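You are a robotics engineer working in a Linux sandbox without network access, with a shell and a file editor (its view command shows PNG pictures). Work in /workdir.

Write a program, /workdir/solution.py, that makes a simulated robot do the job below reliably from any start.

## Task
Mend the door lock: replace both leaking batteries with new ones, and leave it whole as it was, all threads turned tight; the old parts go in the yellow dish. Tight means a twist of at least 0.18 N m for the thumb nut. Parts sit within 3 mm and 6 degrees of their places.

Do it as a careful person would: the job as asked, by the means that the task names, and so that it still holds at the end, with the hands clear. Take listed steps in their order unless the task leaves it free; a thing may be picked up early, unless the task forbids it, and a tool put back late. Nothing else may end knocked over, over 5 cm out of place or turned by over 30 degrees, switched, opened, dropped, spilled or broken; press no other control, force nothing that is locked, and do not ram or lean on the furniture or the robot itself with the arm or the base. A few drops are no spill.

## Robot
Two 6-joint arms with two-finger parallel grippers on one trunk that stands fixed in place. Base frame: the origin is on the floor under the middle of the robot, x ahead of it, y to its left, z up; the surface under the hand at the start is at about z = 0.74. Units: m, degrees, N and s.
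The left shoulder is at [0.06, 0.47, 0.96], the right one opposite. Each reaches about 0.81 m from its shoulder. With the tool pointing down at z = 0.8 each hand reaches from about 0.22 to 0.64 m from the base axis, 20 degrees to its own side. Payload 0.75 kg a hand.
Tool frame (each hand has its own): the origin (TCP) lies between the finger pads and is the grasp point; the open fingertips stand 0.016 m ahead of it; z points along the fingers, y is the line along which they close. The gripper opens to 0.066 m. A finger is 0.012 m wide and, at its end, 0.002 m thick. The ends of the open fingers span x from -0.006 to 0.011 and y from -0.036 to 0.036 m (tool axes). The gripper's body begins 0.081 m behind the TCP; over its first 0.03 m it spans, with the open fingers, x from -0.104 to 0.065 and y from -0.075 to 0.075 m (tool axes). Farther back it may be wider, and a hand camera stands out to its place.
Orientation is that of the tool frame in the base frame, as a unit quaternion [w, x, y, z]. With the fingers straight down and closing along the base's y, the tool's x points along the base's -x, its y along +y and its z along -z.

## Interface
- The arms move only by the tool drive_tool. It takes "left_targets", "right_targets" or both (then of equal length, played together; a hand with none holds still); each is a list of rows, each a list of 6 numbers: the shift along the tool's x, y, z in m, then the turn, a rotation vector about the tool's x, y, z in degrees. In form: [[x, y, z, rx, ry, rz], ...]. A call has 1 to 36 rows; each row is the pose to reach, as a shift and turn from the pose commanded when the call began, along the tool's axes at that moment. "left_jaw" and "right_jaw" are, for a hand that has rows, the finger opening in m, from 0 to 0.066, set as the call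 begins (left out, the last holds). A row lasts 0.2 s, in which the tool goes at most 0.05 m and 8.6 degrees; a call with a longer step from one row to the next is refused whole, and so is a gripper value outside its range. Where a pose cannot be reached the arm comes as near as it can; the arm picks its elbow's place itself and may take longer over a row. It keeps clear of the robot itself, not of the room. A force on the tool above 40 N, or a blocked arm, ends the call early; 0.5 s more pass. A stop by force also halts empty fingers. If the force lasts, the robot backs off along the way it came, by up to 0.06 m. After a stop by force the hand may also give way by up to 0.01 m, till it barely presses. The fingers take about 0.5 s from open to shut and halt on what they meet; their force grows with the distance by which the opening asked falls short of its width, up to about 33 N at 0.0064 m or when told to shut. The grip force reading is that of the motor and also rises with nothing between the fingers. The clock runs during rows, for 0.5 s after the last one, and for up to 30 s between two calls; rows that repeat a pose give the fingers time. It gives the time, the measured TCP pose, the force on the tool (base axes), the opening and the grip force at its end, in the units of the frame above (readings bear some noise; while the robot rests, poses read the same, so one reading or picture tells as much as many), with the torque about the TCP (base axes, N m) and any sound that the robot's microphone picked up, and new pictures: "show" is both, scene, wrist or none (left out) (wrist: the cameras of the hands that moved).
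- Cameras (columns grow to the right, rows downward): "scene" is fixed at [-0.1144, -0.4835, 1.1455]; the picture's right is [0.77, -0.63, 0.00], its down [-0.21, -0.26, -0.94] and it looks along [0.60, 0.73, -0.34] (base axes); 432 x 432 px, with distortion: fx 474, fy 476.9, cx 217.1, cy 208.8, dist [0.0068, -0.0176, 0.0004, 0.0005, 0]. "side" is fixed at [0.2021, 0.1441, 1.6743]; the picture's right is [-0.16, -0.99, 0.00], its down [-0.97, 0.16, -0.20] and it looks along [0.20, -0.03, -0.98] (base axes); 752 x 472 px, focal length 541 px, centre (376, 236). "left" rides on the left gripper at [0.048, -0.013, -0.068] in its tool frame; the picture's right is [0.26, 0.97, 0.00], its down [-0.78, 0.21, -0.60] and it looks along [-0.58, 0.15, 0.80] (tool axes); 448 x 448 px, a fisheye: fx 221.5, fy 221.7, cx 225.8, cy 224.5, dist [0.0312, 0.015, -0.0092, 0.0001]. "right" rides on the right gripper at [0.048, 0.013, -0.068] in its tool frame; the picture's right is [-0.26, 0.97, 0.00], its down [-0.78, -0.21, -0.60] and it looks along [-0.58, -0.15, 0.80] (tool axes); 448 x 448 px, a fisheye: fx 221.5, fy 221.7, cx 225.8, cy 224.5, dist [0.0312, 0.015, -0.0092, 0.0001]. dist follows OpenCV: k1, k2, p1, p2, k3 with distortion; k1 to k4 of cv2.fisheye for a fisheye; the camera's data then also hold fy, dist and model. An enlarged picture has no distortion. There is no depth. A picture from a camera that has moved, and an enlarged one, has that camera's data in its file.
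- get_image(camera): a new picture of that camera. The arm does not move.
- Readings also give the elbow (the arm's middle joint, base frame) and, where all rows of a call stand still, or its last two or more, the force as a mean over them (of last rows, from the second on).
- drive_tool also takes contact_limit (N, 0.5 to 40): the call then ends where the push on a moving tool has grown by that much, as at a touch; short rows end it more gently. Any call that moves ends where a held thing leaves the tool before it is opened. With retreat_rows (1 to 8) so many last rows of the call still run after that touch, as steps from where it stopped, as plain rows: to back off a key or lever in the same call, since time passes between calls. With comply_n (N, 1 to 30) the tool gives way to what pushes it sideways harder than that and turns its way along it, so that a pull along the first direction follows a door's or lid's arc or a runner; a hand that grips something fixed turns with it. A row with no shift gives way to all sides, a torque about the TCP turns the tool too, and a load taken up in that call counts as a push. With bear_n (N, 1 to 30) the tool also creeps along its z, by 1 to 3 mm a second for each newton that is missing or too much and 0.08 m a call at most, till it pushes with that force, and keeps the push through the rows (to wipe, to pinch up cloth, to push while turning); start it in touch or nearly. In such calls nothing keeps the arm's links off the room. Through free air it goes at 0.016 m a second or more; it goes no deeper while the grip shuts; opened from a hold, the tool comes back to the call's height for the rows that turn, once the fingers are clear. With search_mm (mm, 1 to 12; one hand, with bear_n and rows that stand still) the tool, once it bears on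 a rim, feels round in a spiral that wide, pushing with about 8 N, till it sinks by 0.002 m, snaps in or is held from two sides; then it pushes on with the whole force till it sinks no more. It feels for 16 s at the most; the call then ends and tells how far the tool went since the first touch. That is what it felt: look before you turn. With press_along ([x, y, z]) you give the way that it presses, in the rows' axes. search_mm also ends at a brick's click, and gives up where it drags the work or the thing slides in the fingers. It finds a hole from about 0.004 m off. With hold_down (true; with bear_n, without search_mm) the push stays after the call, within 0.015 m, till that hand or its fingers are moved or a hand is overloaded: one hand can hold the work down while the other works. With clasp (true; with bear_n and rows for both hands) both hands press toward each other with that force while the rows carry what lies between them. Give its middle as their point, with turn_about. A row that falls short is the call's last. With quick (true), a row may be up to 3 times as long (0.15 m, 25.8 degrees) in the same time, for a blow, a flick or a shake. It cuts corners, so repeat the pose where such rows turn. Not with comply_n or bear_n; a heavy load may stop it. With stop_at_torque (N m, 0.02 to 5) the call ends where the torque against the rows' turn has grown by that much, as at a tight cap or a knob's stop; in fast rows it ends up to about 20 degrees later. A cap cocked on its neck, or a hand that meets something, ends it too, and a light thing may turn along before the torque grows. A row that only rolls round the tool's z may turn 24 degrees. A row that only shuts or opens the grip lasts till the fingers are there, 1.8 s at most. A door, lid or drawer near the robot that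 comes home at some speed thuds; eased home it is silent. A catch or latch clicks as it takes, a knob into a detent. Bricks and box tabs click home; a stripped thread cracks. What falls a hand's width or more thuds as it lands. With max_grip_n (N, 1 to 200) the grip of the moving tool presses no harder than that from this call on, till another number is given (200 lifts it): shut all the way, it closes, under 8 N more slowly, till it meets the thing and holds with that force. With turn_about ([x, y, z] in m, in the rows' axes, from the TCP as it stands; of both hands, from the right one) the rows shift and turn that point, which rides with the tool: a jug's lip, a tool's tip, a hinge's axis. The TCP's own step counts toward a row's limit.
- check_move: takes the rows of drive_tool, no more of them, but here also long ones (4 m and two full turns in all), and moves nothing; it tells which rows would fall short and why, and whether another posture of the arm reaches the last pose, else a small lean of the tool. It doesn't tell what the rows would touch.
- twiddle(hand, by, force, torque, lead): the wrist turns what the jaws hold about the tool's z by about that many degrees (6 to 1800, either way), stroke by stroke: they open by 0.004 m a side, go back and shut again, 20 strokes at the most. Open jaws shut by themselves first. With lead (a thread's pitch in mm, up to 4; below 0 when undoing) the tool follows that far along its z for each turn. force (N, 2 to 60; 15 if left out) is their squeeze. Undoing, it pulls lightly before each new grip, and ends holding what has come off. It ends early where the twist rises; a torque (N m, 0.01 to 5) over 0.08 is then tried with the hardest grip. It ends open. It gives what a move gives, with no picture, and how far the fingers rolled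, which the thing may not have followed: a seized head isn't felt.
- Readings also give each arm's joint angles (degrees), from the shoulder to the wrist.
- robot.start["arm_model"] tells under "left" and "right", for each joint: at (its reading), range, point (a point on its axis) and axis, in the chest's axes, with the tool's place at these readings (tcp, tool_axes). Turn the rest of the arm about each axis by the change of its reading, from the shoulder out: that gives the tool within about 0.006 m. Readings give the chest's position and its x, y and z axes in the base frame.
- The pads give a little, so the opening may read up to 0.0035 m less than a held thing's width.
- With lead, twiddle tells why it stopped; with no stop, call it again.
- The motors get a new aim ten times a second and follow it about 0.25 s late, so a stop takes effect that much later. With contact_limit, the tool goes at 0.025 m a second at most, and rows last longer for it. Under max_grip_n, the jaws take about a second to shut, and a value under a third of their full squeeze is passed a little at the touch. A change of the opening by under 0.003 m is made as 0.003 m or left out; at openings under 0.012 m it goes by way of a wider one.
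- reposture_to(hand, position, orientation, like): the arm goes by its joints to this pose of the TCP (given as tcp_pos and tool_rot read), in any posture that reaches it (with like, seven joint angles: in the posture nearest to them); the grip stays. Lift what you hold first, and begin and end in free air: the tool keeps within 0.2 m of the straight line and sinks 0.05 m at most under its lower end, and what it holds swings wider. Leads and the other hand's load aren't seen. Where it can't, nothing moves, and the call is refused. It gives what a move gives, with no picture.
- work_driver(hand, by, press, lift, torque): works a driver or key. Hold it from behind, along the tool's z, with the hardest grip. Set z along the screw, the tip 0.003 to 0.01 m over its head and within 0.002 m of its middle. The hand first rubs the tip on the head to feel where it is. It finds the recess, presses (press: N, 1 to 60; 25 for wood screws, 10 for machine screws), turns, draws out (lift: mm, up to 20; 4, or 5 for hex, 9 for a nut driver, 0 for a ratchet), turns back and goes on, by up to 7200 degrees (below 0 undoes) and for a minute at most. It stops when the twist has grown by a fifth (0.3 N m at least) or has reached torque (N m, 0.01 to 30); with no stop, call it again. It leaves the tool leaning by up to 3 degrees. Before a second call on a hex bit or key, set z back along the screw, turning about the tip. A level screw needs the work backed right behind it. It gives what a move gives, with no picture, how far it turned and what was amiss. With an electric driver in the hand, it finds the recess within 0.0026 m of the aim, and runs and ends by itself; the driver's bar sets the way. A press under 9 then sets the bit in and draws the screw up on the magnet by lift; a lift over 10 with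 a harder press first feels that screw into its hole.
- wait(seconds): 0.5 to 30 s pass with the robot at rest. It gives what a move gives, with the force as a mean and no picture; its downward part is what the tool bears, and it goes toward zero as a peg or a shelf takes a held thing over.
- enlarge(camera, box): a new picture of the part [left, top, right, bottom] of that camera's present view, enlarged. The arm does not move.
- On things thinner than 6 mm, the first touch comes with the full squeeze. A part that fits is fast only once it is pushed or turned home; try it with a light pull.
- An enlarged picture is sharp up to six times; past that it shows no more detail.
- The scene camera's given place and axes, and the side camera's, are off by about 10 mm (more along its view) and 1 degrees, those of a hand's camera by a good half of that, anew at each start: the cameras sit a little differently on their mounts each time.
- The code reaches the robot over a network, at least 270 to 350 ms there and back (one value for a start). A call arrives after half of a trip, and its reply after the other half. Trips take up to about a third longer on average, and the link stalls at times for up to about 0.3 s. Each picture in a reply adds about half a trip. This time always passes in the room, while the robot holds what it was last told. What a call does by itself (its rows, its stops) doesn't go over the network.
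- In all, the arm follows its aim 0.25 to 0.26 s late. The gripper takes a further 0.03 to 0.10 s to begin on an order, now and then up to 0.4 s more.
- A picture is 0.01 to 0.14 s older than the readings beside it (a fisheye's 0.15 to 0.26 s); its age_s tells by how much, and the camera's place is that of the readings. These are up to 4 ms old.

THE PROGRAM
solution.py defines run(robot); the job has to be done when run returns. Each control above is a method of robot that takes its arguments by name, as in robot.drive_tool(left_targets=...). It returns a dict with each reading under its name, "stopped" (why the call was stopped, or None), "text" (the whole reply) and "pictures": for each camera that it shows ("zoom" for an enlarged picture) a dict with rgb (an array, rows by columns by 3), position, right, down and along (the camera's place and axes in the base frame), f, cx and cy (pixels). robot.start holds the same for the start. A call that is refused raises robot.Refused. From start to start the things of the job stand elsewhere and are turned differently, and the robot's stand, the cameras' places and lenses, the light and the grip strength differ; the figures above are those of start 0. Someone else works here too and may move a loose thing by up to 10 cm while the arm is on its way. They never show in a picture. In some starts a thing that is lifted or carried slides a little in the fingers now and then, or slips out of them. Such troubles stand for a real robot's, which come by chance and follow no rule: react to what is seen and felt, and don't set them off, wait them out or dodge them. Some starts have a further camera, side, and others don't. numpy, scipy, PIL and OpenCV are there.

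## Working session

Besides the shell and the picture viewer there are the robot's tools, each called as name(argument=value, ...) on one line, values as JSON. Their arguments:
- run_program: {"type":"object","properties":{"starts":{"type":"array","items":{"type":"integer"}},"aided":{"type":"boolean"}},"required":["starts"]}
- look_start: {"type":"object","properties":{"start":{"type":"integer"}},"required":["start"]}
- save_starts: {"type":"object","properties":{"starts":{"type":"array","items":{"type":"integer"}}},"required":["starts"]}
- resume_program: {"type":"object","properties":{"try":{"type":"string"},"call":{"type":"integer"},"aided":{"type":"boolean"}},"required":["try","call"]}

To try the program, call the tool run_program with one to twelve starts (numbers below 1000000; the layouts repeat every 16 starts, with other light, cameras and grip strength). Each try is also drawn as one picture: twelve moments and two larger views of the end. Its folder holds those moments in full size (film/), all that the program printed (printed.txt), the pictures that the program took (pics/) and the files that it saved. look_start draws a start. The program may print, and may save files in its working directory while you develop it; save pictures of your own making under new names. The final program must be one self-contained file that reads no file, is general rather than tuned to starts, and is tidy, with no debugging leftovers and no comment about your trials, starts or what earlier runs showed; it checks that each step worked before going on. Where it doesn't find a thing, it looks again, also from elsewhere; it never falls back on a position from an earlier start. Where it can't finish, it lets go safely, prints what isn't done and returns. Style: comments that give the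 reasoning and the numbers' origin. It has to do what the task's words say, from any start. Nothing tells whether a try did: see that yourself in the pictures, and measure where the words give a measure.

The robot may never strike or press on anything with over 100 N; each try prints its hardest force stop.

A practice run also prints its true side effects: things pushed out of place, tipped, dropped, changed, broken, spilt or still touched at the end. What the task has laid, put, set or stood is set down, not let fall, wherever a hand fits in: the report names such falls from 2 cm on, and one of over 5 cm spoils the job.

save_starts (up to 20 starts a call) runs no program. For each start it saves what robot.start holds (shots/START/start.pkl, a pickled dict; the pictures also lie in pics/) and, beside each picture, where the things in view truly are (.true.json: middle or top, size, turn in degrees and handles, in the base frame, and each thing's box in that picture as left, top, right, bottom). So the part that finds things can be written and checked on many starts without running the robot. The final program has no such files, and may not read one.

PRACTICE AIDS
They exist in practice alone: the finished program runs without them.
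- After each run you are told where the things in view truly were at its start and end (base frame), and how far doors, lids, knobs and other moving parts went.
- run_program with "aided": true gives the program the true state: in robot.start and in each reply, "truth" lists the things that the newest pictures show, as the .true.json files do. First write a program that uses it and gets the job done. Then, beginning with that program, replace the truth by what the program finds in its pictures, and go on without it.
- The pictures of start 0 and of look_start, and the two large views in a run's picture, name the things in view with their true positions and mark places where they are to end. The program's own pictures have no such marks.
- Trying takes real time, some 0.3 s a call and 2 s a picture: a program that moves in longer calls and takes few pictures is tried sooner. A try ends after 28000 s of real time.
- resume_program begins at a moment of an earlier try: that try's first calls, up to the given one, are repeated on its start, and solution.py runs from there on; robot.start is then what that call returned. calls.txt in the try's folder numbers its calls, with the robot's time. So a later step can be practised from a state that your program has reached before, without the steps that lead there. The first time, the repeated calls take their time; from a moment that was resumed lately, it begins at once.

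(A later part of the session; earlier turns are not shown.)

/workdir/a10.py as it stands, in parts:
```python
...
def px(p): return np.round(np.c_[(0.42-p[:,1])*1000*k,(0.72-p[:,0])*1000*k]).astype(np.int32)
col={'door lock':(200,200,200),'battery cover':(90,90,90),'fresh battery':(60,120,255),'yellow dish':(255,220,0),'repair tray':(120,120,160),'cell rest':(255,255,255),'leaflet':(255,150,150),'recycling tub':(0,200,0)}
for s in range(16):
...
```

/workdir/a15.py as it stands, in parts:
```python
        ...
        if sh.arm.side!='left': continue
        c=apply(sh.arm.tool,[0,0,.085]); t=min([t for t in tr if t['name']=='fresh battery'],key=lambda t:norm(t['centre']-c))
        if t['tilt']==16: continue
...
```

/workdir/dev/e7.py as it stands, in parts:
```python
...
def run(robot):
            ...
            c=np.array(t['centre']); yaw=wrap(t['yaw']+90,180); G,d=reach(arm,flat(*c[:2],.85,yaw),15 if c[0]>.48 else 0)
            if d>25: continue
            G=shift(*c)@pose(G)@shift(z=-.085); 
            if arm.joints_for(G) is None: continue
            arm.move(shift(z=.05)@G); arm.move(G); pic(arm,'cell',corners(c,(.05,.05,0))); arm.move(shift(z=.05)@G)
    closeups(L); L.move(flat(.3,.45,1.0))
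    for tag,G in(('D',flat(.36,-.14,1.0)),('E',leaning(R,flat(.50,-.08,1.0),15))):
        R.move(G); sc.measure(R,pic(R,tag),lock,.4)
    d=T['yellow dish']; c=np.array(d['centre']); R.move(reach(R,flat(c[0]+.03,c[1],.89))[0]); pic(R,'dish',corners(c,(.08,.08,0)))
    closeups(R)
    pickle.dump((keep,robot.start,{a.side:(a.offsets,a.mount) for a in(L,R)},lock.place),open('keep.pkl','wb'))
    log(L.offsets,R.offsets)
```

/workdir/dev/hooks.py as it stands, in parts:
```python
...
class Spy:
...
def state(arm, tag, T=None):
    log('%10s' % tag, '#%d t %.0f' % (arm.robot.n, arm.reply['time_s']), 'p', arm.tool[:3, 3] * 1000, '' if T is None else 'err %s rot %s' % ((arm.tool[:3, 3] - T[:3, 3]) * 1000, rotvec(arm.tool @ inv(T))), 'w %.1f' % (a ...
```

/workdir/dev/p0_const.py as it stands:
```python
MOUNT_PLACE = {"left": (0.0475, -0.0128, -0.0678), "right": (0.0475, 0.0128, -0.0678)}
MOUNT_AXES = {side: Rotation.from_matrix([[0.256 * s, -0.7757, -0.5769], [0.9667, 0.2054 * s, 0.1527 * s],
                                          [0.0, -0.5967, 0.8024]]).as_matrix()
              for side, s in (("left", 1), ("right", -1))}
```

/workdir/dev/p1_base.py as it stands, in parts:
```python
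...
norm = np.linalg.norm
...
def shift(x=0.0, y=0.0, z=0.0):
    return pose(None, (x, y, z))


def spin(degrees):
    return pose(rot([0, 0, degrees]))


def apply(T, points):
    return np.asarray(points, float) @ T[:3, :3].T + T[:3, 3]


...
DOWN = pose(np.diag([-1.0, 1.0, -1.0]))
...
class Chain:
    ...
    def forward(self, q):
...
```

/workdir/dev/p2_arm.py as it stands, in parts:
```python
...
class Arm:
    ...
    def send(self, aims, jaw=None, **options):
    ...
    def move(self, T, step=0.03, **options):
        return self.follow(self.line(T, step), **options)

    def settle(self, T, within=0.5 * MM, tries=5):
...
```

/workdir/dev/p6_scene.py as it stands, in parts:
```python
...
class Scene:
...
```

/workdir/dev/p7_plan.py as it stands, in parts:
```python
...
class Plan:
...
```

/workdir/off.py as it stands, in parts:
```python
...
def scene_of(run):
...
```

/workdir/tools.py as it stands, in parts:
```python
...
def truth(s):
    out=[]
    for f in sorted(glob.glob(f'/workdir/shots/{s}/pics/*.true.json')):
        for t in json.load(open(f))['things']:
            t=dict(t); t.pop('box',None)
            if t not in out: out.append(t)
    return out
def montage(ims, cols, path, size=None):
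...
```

```bash
cd /workdir; cat mk.sh lib.py off.py show.py tools.py; cat dev/e4.py; cat dev/e6.py
```

```text
#!/bin/bash
cd /workdir; cat dev/p1_base.py dev/p0_const.py dev/p[2-9]*.py dev/hooks.py "$@" > solution.py; python3 -m py_compile solution.py
import glob,os
for _f in ['p1_base','p0_const','p2_arm','p3_cam','p4_fit']+[os.path.basename(f)[:-3] for f in sorted(glob.glob('/workdir/dev/p[5-9]*.py'))]:
    exec(compile(open(f'/workdir/dev/{_f}.py').read(),_f,'exec'))
from tools import *
np.set_printoptions(precision=2,suppress=True,linewidth=200)
def pk(f): return pickle.load(open(f,'rb'))
def overlay(view,shape,T,z=1,blind=None,im=None,col=(0,255,0)):
    if im is None: im=cv2.resize(np.clip((view.rgb/255.)**.75*255,0,255).astype('u1'),None,fx=z,fy=z,interpolation=cv2.INTER_CUBIC)
    for u in Sketch(view,shape,T,blind or Shape()).pixels: cv2.circle(im,tuple(np.round((u+.5)*z-.5).astype(int)),0 if z==1 else 1,col,-1)
    return im
def cov(mm,deg): return np.diag(np.r_[np.ones(3)*mm*MM,np.ones(3)*deg]**2)
from lib import *
import lib
ims=[]
def report(scene, arm, view, thing, guess, found):
    g=gap(guess,found.place); sh,b=scene.shapes(arm,thing); im=overlay(view,sh,found.place,1,b); cv2.putText(im,'%.2f'%found.share,(4,30),0,.6,(255,255,255),1); ims.append(im); scene.last=(found.share,g[:3]*1000,g[3:])
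lib.report=report
def scene_of(run):
    keep,st,cal,W=pk(run+'/keep.pkl')
    class Rb: start=st
    sc=Scene(Rb)
    for a in(sc.left,sc.right): a.offsets,a.mount=cal[a.side]; sc.reset(a,np.r_[[.1]*3,[.3]*3,spread(.2,.2,.1,.1)])
    def shots(tags):
        for tag,n,side,q,w,tr in keep:
            if tag in tags:
                a=getattr(sc,side); a.q=q; a.width=w; yield tag,Shot(a,View(pk(run+'/raw_%04d.pkl'%n))),tr
    return sc,shots,W
def tune(model,G,obs,S,its=7):
    Ts=[T for v,T in obs]
    for it in range(its):
        M=model(**G); fs=[fit(v,M,Shape(),T0,S,T,(6,4,2)) for (v,T0),T in zip(obs,Ts)]; Ts=[f.place for f in fs]; H=np.eye(len(G))*1.; b=np.zeros(len(G))
        for (v,T0),T in zip(obs,Ts):
            sk=Sketch(v,M,T,Shape()); off,mer=edge_candidates(v,sk,6 if it<3 else 2); bel=mer*np.exp(-.5*(off/(4 if it<3 else 1.2))**2); w=bel.sum(1)/(bel.sum(1)+.15); o=(bel*off).sum(1)/(bel.sum(1)+1e-9); J=[]
            for k in G:
                p2=Sketch(v,model(**{**G,k:G[k]+.002}),T,Shape()).pixels
                d=p2[None]-sk.pixels[:,None]; i=norm(d,axis=2).argmin(1); d=d[np.arange(len(i)),i]; J.append(np.where(norm(d,axis=1)<.05,(d*sk.normals).sum(1)/.002,0))
            J=np.array(J).T; Jp=np.einsum('nij,ni->nj',sk.motion,sk.normals); A=J.T@(Jp*w[:,None])@inv(Jp.T@(Jp*w[:,None])+inv(S))
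            H+=J.T@(J*w[:,None])-A@(Jp.T@(J*w[:,None])); b+=J.T@(w*o)-A@(Jp.T@(w*o)-inv(S)@gap(T0,T))
        for k,d in zip(list(G),np.linalg.solve(H,b)): G[k]=round(float(G[k]+d),2)
        print(G,np.array([f.share for f in fs]))
    return model(**G),Ts
import sys,os
from tools import *
run=lastrun() if len(sys.argv)<2 or not sys.argv[1].startswith('runs') else sys.argv.pop(1)
pats=sys.argv[1:]
fs=[]
for p in pats: fs+=sorted(glob.glob(run+'/'+p),key=os.path.getmtime)
ims=[]
for f in fs:
    im=(pickle.load(open(f,'rb'))['rgb'] if f.endswith('pkl') else cv2.imread(f)[...,::-1]).copy()
    cv2.putText(im,os.path.basename(f)[:-4],(4,14),0,.5,(255,255,255),1); ims.append(im)
montage(ims,min(4,len(ims)) if len(ims)!=6 else 3,'m.png')
import pickle, json, glob, numpy as np, cv2
def load(s): return pickle.load(open(f'/workdir/shots/{s}/start.pkl','rb'))
def truth(s):
    out=[]
    for f in sorted(glob.glob(f'/workdir/shots/{s}/pics/*.true.json')):
        for t in json.load(open(f))['things']:
            t=dict(t); t.pop('box',None)
            if t not in out: out.append(t)
    return out
def montage(ims, cols, path, size=None):
    h=max(i.shape[0] for i in ims); w=max(i.shape[1] for i in ims)
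    rows=(len(ims)+cols-1)//cols
    M=np.zeros((rows*h,cols*w,3),np.uint8)
    for k,i in enumerate(ims):
        if i.ndim==2: i=np.dstack([i]*3)
        M[(k//cols)*h:(k//cols)*h+i.shape[0],(k%cols)*w:(k%cols)*w+i.shape[1]]=i
    if size: M=cv2.resize(M,None,fx=size,fy=size,interpolation=cv2.INTER_AREA)
    cv2.imwrite(path,M[...,::-1])
def lastrun(k=-1): return sorted(glob.glob('/workdir/runs/*'))[k]
def logpics(run):
    L=pickle.load(open(run+'/log.pkl','rb'))
    return {t:dict(list(r['pictures'].values())[0],last=r.get('last')) for t,p,R,r in L if r.get('pictures')}
def run(robot):
    robot=Spy(robot); L=Arm(robot,'left'); R=Arm(robot,'right')
    T={t['name']:t for t in robot.start['truth']}
    c=np.array(T['battery cover']['centre']); yaw=T['battery cover']['yaw']
    W=shift(c[0],c[1],.762)@spin(yaw)
    pickle.dump((W,robot.start),open('W.pkl','wb'))
    R.move(shift(.3,-.33,1.0)@DOWN)
    for A,box in ((R,[100,120,340,330]),):
        snap(A,'R66',box); A.jaws(.03); snap(A,'R30',[160,140,290,270])
    L.move(shift(.3,.5,1.0)@DOWN)
    snap(L,'L66',[110,120,350,330]); L.jaws(.03); snap(L,'L30',[160,140,290,270]); L.jaws(.066)
    rng=np.random.default_rng(int(c[0]*1e4))
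    yaws=np.linspace(-125,165,20)
    for k,y in enumerate(yaws):
        for _ in range(100):
            tilt=rng.normal(0,12,2)*(k%4>1)
            Rt=pose(rot([*tilt,0]))@spin(y-45)@DOWN
            d=unit(Rt[:3,:3]@unit([rng.uniform(-.3,.1),rng.uniform(-.1,.1),1]))
            cam=c+[0,0,.02]-d*rng.uniform(.15,.24)
            G=pose(Rt,cam-Rt[:3,:3]@L.mount[:3,3])
            q=L.joints_for(G)
            if q is not None and G[2,3]>.865 and abs(q[5])<170 and G[0,3]>.28 and G[0,3]<.45: break
        else: continue
        L.move(shift(*rng.normal(0,.008,3))@G); L.move(G)
        v=View(dict(robot.start['pictures']['left'])); P=apply(inv(L.tool@L.mount)@W,[[x,y,.034] for x in(-.085,.085) for y in(-.045,.045)]); uv=v.project(P)
        lo=np.clip(uv.min(0)-8,0,447); hi=np.clip(uv.max(0)+8,0,447)
        snap(L,'v%02d'%k,[int(a) for a in (*lo,*hi)])
def flat(x,y,z,yaw): return shift(x,y,z)@spin(yaw)@DOWN
def views(L,W,tag,n,seed):
    rng=np.random.default_rng(seed); c=apply(W,[0,0,.015])
    for k,y in enumerate(np.linspace(-125,165,n)):
        for _ in range(200):
            Rt=pose(rot([*rng.normal(0,12,2),0]))@spin(y-45)@DOWN
            d=unit(Rt[:3,:3]@unit([rng.uniform(-.3,.1),rng.uniform(-.1,.1),1]))
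            G=pose(Rt,c-d*rng.uniform(.13,.17)-Rt[:3,:3]@L.mount[:3,3]); q=L.joints_for(G)
            if q is not None and G[2,3]>.84 and abs(q[5])<170 and .28<G[0,3]<.45: break
        else: continue
        L.move(shift(z=.01)@G); L.move(G)
        v=View(dict(L.robot.start['pictures']['left'])); uv=v.project(apply(inv(L.camera)@W,[[x,y,z] for x in(-.062,.075) for y in(-.036,.036) for z in(0,.03)]))
        snap(L,'%s%02d'%(tag,k),[int(a) for a in (*np.clip(uv.min(0)-3,0,447),*np.clip(uv.max(0)+3,0,447))])
def run(robot):
    robot=Spy(robot); L=Arm.__new__(Arm); R=Arm.__new__(Arm); restore('/workdir/runs/013_start0/ck_bare.pkl',robot,L,R); W=L.W
    for k,x in enumerate((-.019,.019)):
        G=W@shift(x,0,.005+.016)@spin(90)@DOWN@shift(-.0032)
        L.move(shift(z=.045)@G,jaw=.027); L.settle(shift(z=.045)@G); snap(L,'a%d'%k,[140,80,310,250]); L.move(shift(z=.02)@G,step=.01); L.settle(shift(z=.02)@G); L.move(G,step=.005); state(L,'at',G); snap(L,'b%d'%k,[160,140,290,270]); L.jaws(0); state(L,'shut',G)
        for z in (.003,.006,.009,.012,.016,.02,.03,.05):
            L.move(shift(z=z)@G,step=.002 if z<.025 else .01,free=False); state(L,'up',G); log([(t['centre'],t['tilt']) for t in robot.truth if t['name'] in('leaking battery','door lock')])
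            if z in (.006,.016,.05): snap(L,'u%d_%d'%(k,z*1000),[140,110,310,280])
        P=flat(.34-.04*k,-.03,.746+.0035+.016+.003,-71)
        L.move(shift(z=.08)@P); L.move(shift(z=.02)@P); L.move(P,step=.005); state(L,'down',P); L.jaws(.03); L.move(shift(z=.09)@P,jaw=.03)
    L.jaws(.066)
    views(L,W,'e',12,3)
    log([t for t in robot.truth if t['name'] in('battery strap','leaking battery','door lock')])
    checkpoint('empty',robot,L,R)
```

View /workdir/start0/pics/000_side.png

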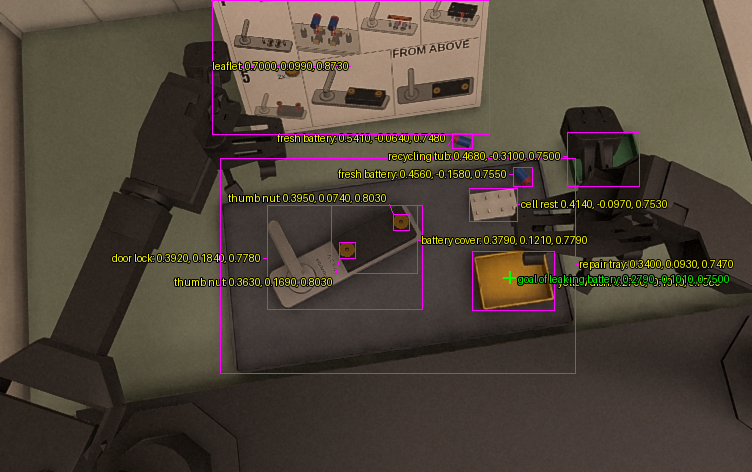

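View /workdir/start0/pics/000_scene.png

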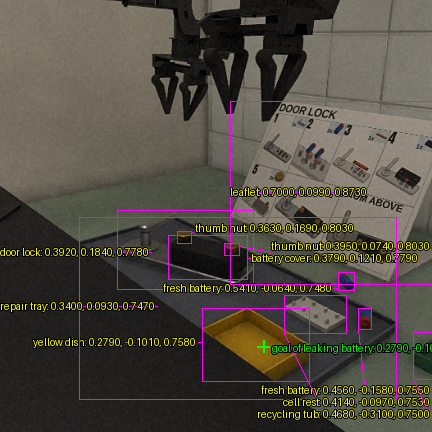

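```bash
cd /workdir; cat > map.py <<'E'
from lib import *
ims=[]
for s in range(16):
    im=np.full((330,560,3),255,'u1')
    f=lambda p:(int(300-p[1]*560),int(420-p[0]*560))
    seen=[]
    for t in truth(s):
        if 'centre' not in t: continue
        if any(t['name']==u['name'] and norm(np.array(t['centre'])-u['centre'])<.004 for u in seen): continue
        seen.append(t)
        c=np.array(t['centre']); h=np.array(t['size'])/2
        P=apply(shift(*c)@spin(t.get('yaw',0)),[[h[0],h[1],0],[-h[0],h[1],0],[-h[0],-h[1],0],[h[0],-h[1],0]])
        col={'fresh battery':(0,0,255),'yellow dish':(220,170,0),'recycling tub':(0,160,0),'cell rest':(255,0,255)}.get(t['name'],(80,80,80))
        cv2.polylines(im,[np.array([f(p) for p in P])],True,col,1)
        if t['name']=='fresh battery': print(s,np.round(c,3),round(t['yaw']),t.get('tilt'),'dL %.2f dR %.2f'%(norm(c[:2]-[.06,.47]),norm(c[:2]-[.06,-.47])))
        if t['name'] in('yellow dish','battery cover'): print('   ',s,t['name'],np.round(c,3),round(t['yaw']),'dL %.2f dR %.2f'%(norm(c[:2]-[.06,.47]),norm(c[:2]-[.06,-.47])))
    for y in(.47,-.47): cv2.circle(im,f((.06,y)),int(.58*560),(200,200,200),1)
    cv2.putText(im,str(s),(5,20),0,.7,(255,0,0),2); ims.append(im)
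montage(ims,4,'m.png',.85)
E
python3 map.py
```

```text
    0 battery cover [0.38 0.12 0.78] -71 dL 0.47 dR 0.67
0 [ 0.54 -0.06  0.75] -31 0 dL 0.72 dR 0.63
0 [ 0.46 -0.16  0.76] 121 7 dL 0.74 dR 0.50
    0 yellow dish [ 0.28 -0.1   0.76] -90 dL 0.61 dR 0.43
    1 battery cover [0.39 0.08 0.78] -73 dL 0.51 dR 0.64
1 [ 0.36 -0.04  0.76] 86 7 dL 0.59 dR 0.53
1 [ 0.51 -0.06  0.76] -178 7 dL 0.69 dR 0.60
    1 yellow dish [ 0.32 -0.12  0.76] -97 dL 0.64 dR 0.44
    2 battery cover [0.37 0.08 0.78] -92 dL 0.50 dR 0.63
2 [ 0.59 -0.19  0.75] 178 56 dL 0.85 dR 0.60
2 [ 0.41 -0.08  0.75] 97 3 dL 0.65 dR 0.52
    2 yellow dish [ 0.36 -0.19  0.76] -88 dL 0.72 dR 0.41
    3 battery cover [0.34 0.1  0.78] -110 dL 0.46 dR 0.63
3 [ 0.32 -0.16  0.75] 148 11 dL 0.68 dR 0.40
3 [ 0.43 -0.22  0.76] -171 47 dL 0.78 dR 0.45
    3 yellow dish [ 0.25 -0.12  0.76] -97 dL 0.62 dR 0.40
    4 battery cover [0.36 0.24 0.78] -114 dL 0.38 dR 0.77
4 [0.52 0.02 0.76] 100 16 dL 0.64 dR 0.67
4 [ 0.53 -0.04  0.75] -179 146 dL 0.69 dR 0.63
    4 yellow dish [0.36 0.04 0.76] -89 dL 0.52 dR 0.59
    5 battery cover [0.31 0.13 0.78] -85 dL 0.42 dR 0.65
5 [ 0.31 -0.01  0.76] 129 7 dL 0.54 dR 0.52
5 [ 0.42 -0.09  0.75] -177 7 dL 0.67 dR 0.52
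    5 yellow dish [ 0.32 -0.13  0.76] -85 dL 0.65 dR 0.43
    6 battery cover [0.3  0.21 0.78] -84 dL 0.35 dR 0.72
6 [0.49 0.07 0.75] -107 0 dL 0.59 dR 0.69
6 [0.41 0.21 0.76] 13 114 dL 0.44 dR 0.76
    6 yellow dish [ 0.25 -0.02  0.76] -89 dL 0.53 dR 0.48
    7 battery cover [0.35 0.07 0.78] -97 dL 0.49 dR 0.62
7 [0.54 0.02 0.75] -144 124 dL 0.65 dR 0.69
7 [ 0.54 -0.1   0.75] -73 0 dL 0.75 dR 0.61
    7 yellow dish [ 0.31 -0.12  0.76] -90 dL 0.64 dR 0.43
    8 battery cover [0.38 0.14 0.78] -80 dL 0.46 dR 0.69
8 [ 0.55 -0.05  0.76] 79 21 dL 0.71 dR 0.65
8 [ 0.43 -0.16  0.76] 61 7 dL 0.73 dR 0.48
    8 yellow dish [ 0.39 -0.03  0.76] -4 dL 0.60 dR 0.55
    9 battery cover [0.37 0.29 0.78] -92 dL 0.36 dR 0.83
9 [0.39 0.16 0.75] 86 0 dL 0.45 dR 0.71
9 [0.5  0.05 0.76] 178 43 dL 0.61 dR 0.68
    9 yellow dish [0.28 0.03 0.76] -96 dL 0.49 dR 0.55
    10 battery cover [0.35 0.16 0.78] -126 dL 0.43 dR 0.69
10 [ 0.54 -0.01  0.75] -156 169 dL 0.67 dR 0.66
10 [ 0.59 -0.07  0.75] 175 0 dL 0.76 dR 0.66
    10 yellow dish [ 0.35 -0.07  0.76] -87 dL 0.62 dR 0.49
    11 battery cover [0.36 0.14 0.78] -73 dL 0.45 dR 0.68
11 [ 0.46 -0.17  0.75] 86 0 dL 0.76 dR 0.50
11 [0.54 0.02 0.75] -17 0 dL 0.66 dR 0.68
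    11 yellow dish [ 0.29 -0.06  0.76] -91 dL 0.58 dR 0.47
    12 battery cover [0.34 0.24 0.78] -77 dL 0.37 dR 0.76
12 [0.58 0.03 0.75] 144 158 dL 0.68 dR 0.72
12 [0.43 0.08 0.76] -155 20 dL 0.54 dR 0.67
    12 yellow dish [0.3  0.03 0.76] -91 dL 0.50 dR 0.56
    13 battery cover [0.32 0.15 0.78] -96 dL 0.41 dR 0.67
13 [0.48 0.16 0.76] -58 11 dL 0.52 dR 0.76
13 [0.47 0.04 0.76] -91 16 dL 0.60 dR 0.65
    13 yellow dish [ 0.29 -0.06  0.76] -86 dL 0.58 dR 0.47
    14 battery cover [0.33 0.1  0.78] -97 dL 0.45 dR 0.63
14 [0.49 0.1  0.76] 55 7 dL 0.56 dR 0.71
14 [0.57 0.01 0.75] -179 130 dL 0.68 dR 0.70
    14 yellow dish [ 0.31 -0.15  0.76] -94 dL 0.67 dR 0.40
    15 battery cover [0.37 0.19 0.78] -81 dL 0.42 dR 0.73
15 [0.28 0.22 0.76] 0 8 dL 0.33 dR 0.73
15 [0.51 0.17 0.75] 144 1 dL 0.54 dR 0.79
    15 yellow dish [0.3  0.03 0.76] -83 dL 0.51 dR 0.55
```

View /workdir/m.png

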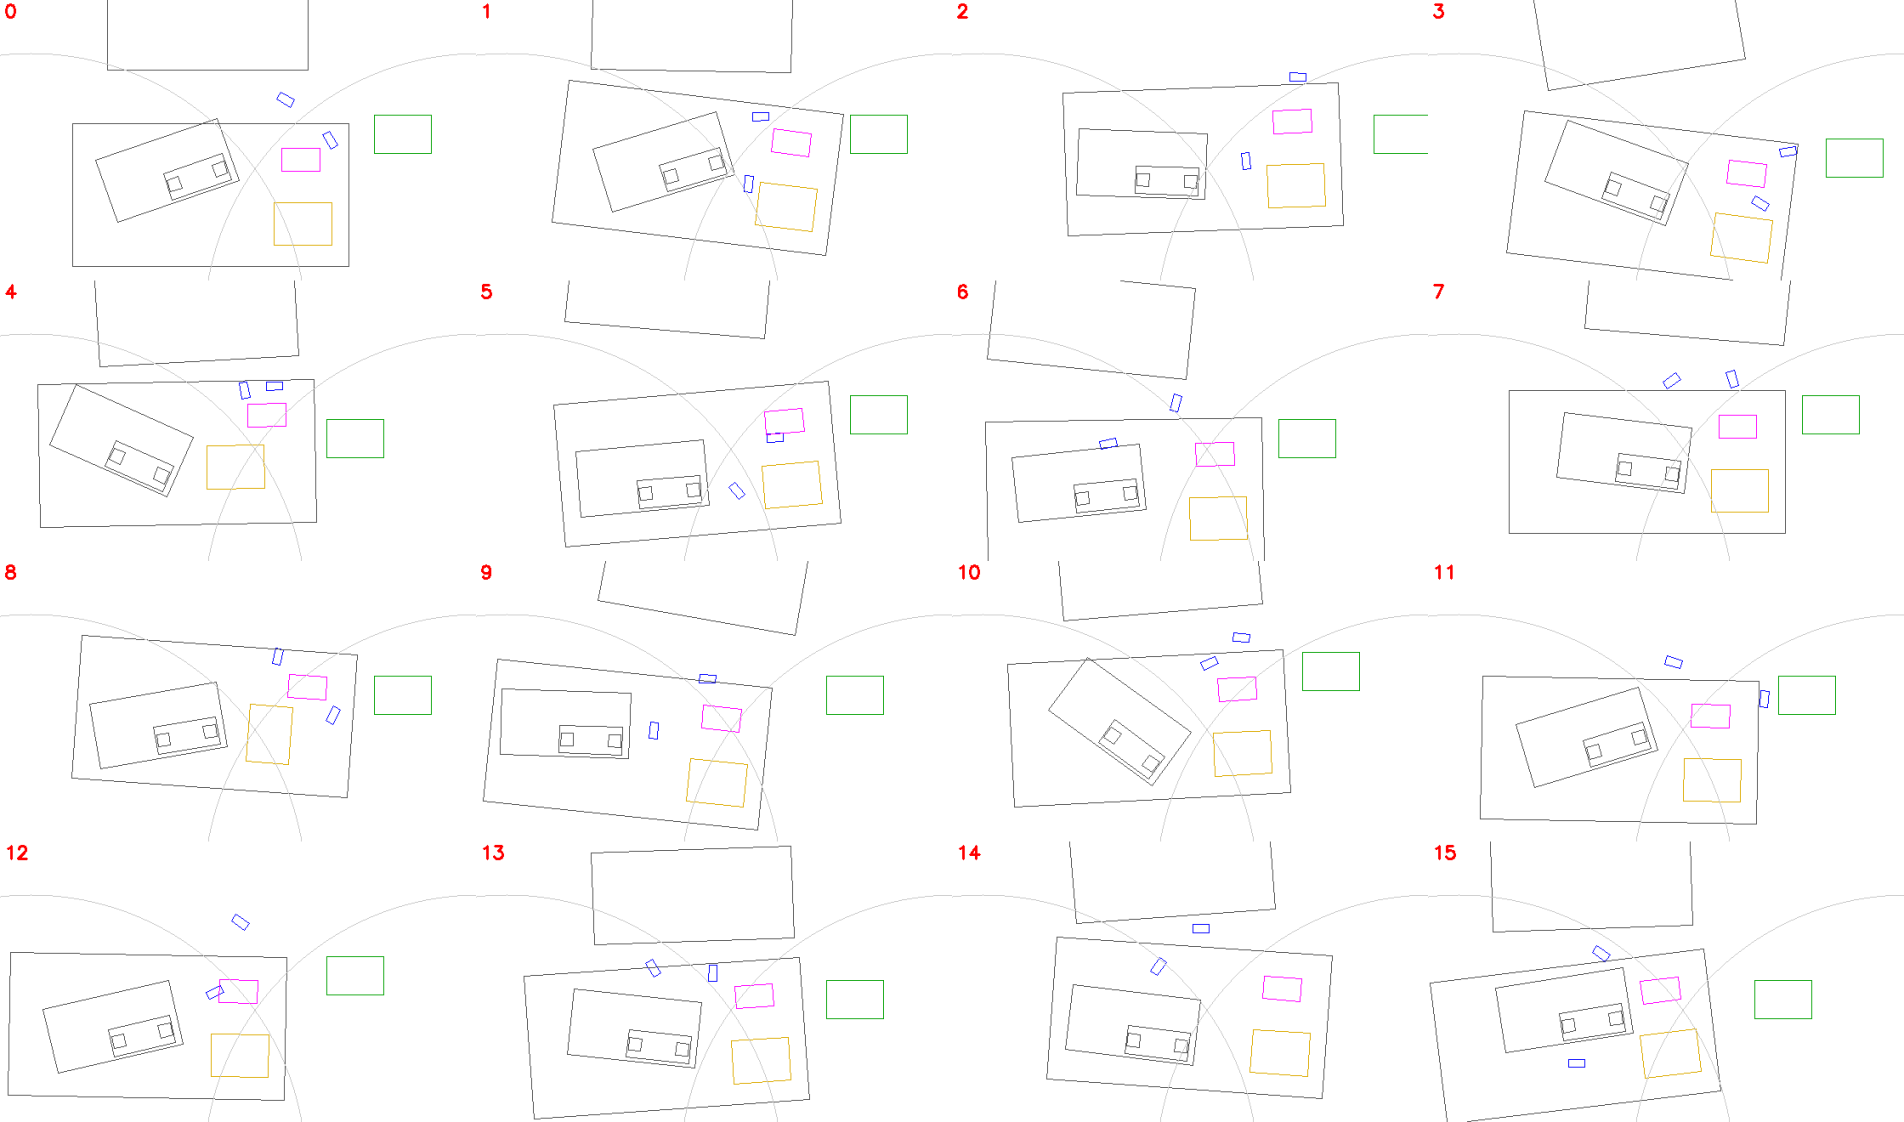

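```bash
cd /workdir; cat > b1.py <<'E'
from off import *
ims=[]
for s in range(32,40):
    sc,shots,W=scene_of('runs/015_start%d'%s)
    best=None
    for tag,sh,tr in shots('ABCDE'):
        p=Plan(sh,.748,(.16,-.36),(.70,.56),.002)
        w=p.seen*p.steepness
        if best is None: best=w; rgb=p.rgb*p.seen[...,None]
        else: rgb=np.where((w>best)[...,None],p.rgb,rgb); best=np.maximum(best,w)
    ims.append(np.clip((rgb[::-1,::-1]/255.)**.6*255,0,255).astype('u1'))
montage(ims,3,'m.png',1.3)
ims=[]
for s in range(32,40):
    sc,shots,W=scene_of('runs/015_start%d'%s)
    for tag,sh,tr in shots(['cell','dish']): ims.append(cv2.resize(np.clip((sh.view.rgb/255.)**.6*255,0,255).astype('u1'),(300,300),interpolation=cv2.INTER_AREA))
montage(ims,6,'m2.png')
E
python3 b1.py
```

```text
(no output)
```

View /workdir/m.png

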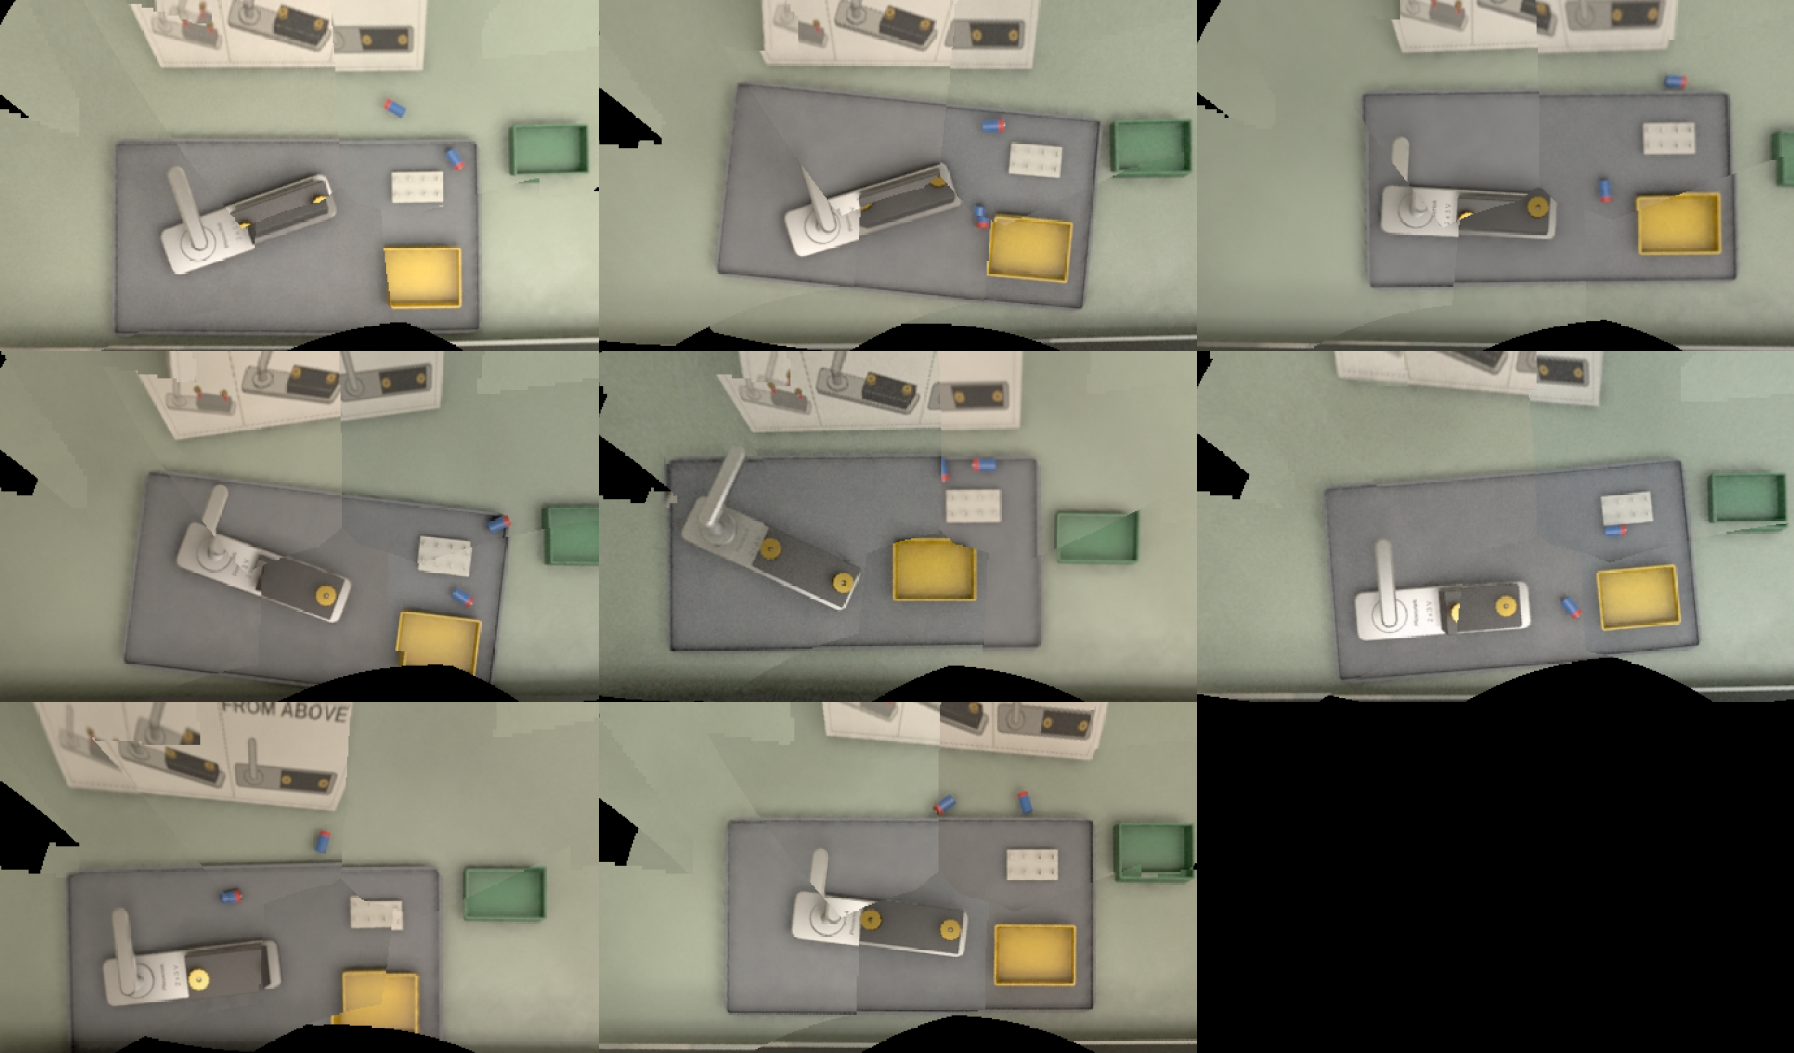

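View /workdir/m2.png

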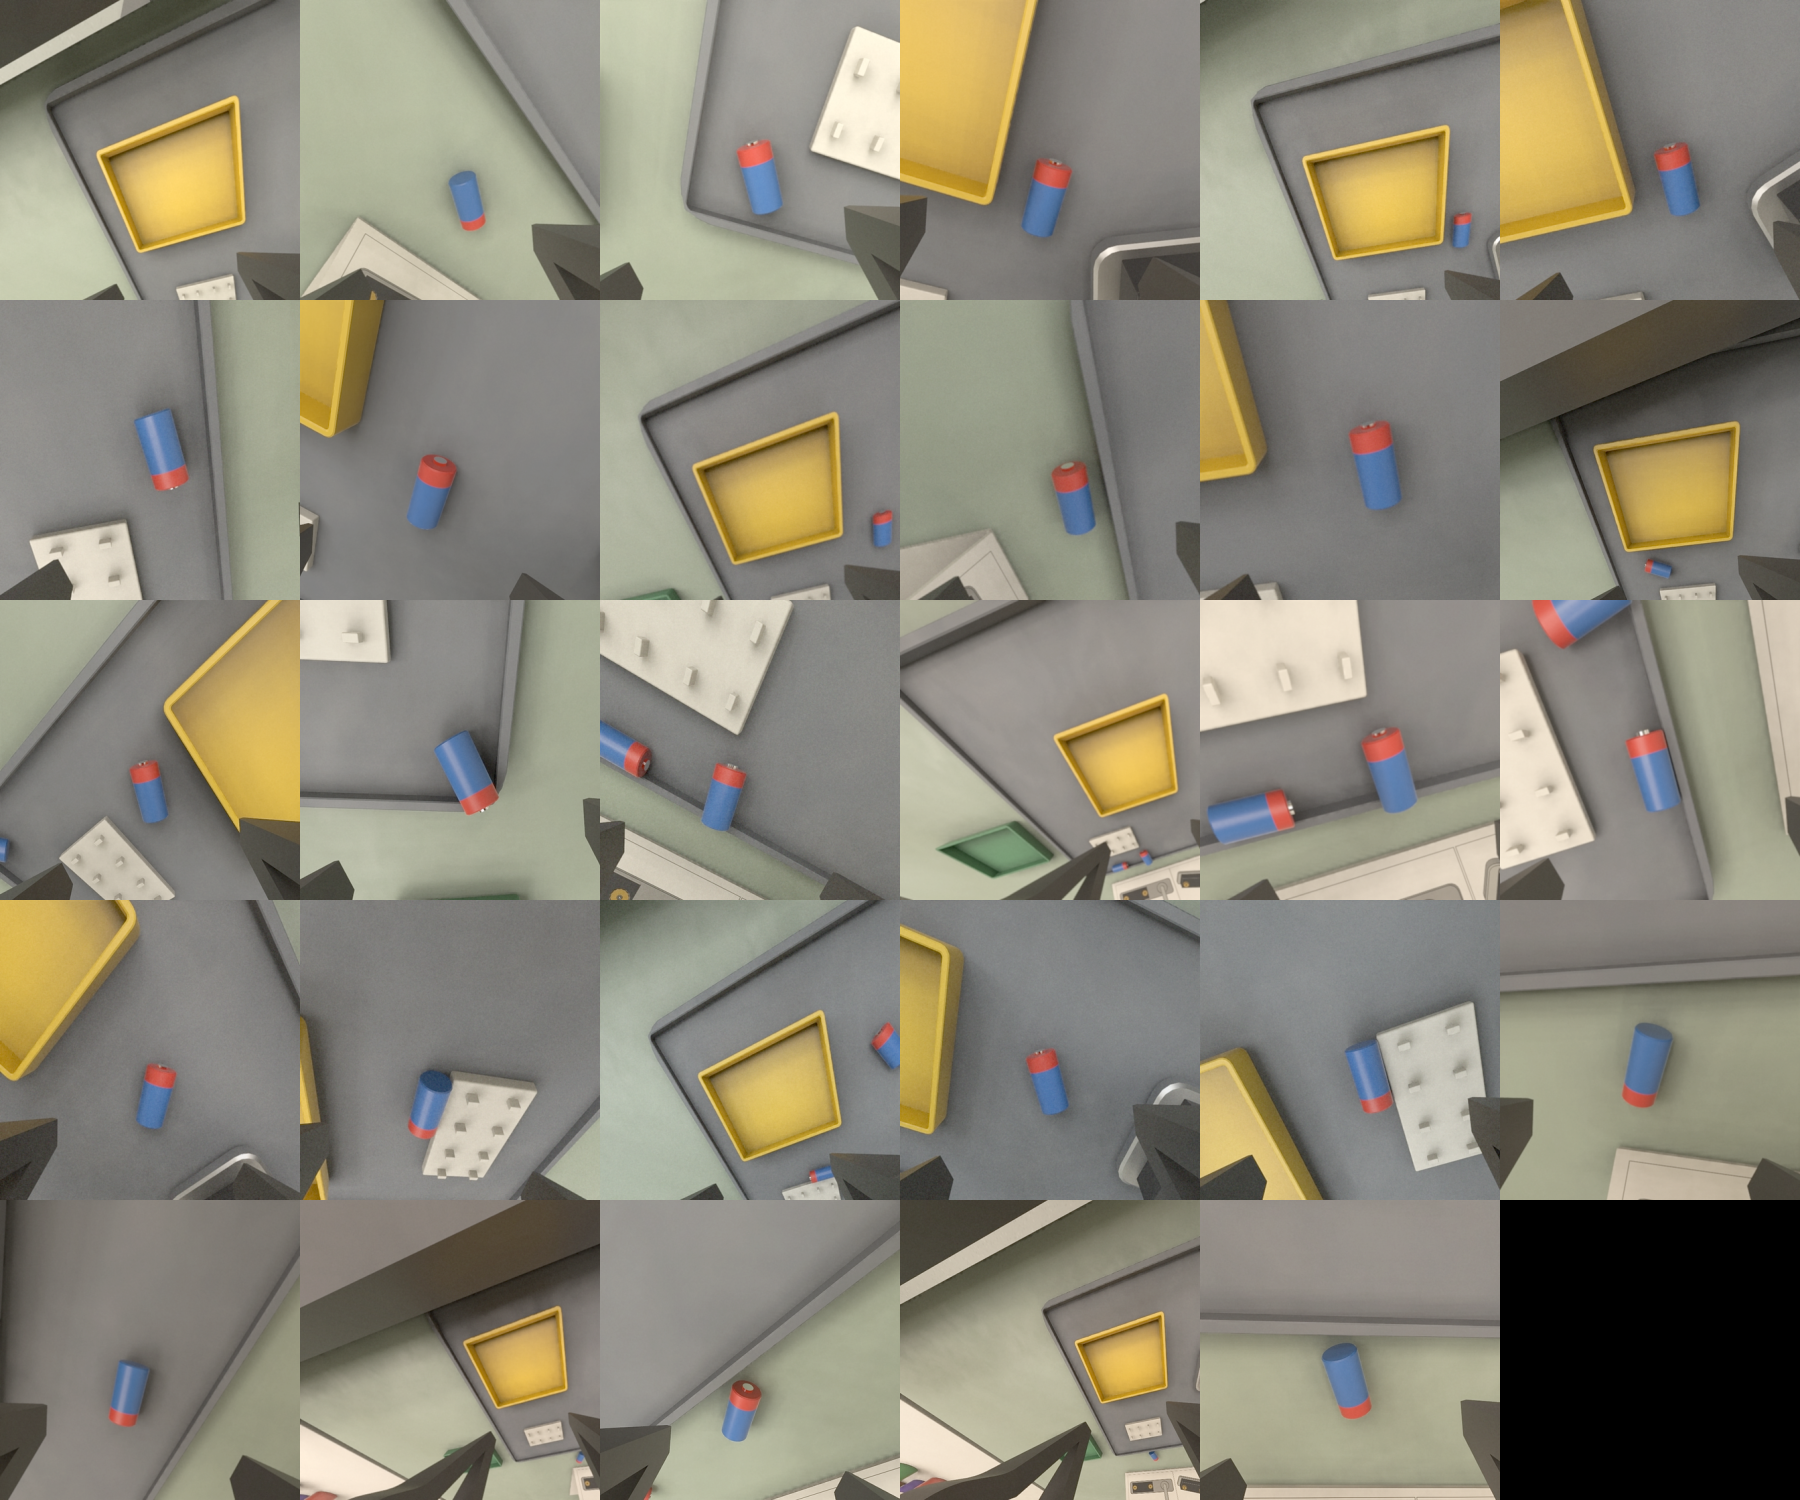

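```bash
cd /workdir; cat > dev/e8.py <<'E'
def flat(x,y,z,yaw=0): return shift(x,y,z)@spin(yaw)@DOWN
def run(robot):
    robot=Spy(robot); sc=Scene(robot); L,R=sc.left,sc.right; D=[]
    def rec(tag): D.append((tag,L.aim.copy(),L.q.copy(),L.force,np.array(L.reply['left_moment']),L.chain.forward(L.q)[1],L.band.copy()))
    rng=np.random.default_rng(0)
    for x,y in((.28,.30),(.26,.12)):
        L.move(flat(x,y,.86,-30),jaw=0); rec('free')
        for k in range(6): L.send([L.aim+rng.normal(0,.6,6)]*3); rec('free')
        L.move(flat(x,y,.79,-30)); L.settle(flat(x,y,.78,-30)); rec('free')
        for z in(.772,.767,.763,.759,.755,.75,.745,.74):
            L.move(flat(x,y,z,-30),step=.004,free=False); rec('press'); state(L,'press',flat(x,y,z,-30))
        L.move(flat(x,y,.85,-30))
    pickle.dump(D,open('D.pkl','wb'))
E
./mk.sh dev/e8.py
```

```text
(no output)
```

run_program(starts=[0])

```text
start 0: the program ran to its end; ended at 77 s after 44 calls; force stops 6, the hardest at 50 N; side effects: none; picture: runs/016_start0/film.png
truly, at the start (base frame, m): door lock middle [0.392, 0.184, 0.778], turned -71.0 degrees; battery cover middle [0.379, 0.121, 0.779], turned -71.0 degrees; fresh battery middle [0.541, -0.064, 0.748], turned -31.0 degrees; fresh battery middle [0.456, -0.158, 0.755], turned 121.0 degrees; thumb nut middle [0.363, 0.169, 0.803], turned -71.0 degrees; thumb nut middle [0.395, 0.074, 0.803], turned -71.0 degrees; yellow dish top [0.279, -0.101, 0.75], turned -90.0 degrees; yellow dish middle [0.279, -0.101, 0.758], turned -90.0 degrees; repair tray middle [0.34, 0.093, 0.747], turned -90.0 degrees; cell rest middle [0.414, -0.097, 0.753], turned -90.0 degrees; leaflet middle [0.7, 0.099, 0.873], turned -90.0 degrees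; recycling tub middle [0.468, -0.31, 0.75], turned -90.0 degrees
truly, at the end (base frame, m): door lock middle [0.392, 0.184, 0.778], turned -71.0 degrees; battery cover middle [0.379, 0.121, 0.779], turned -71.0 degrees; fresh battery middle [0.541, -0.064, 0.748], turned -31.0 degrees; fresh battery middle [0.456, -0.158, 0.755], turned 121.0 degrees; thumb nut middle [0.363, 0.168, 0.803], turned -71.0 degrees; thumb nut middle [0.396, 0.074, 0.803], turned -71.0 degrees; yellow dish top [0.279, -0.101, 0.75], turned -90.0 degrees; repair tray middle [0.341, 0.093, 0.747], turned -90.0 degrees; yellow dish middle [0.279, -0.101, 0.758], turned -90.0 degrees; cell rest middle [0.414, -0.098, 0.753], turned -90.0 degrees; leaflet middle [0.7, 0.099, 0.873], turned -90.0 degrees; recycling tub middle [0.468, -0.31, 0.75], turned -90.0 degrees
```

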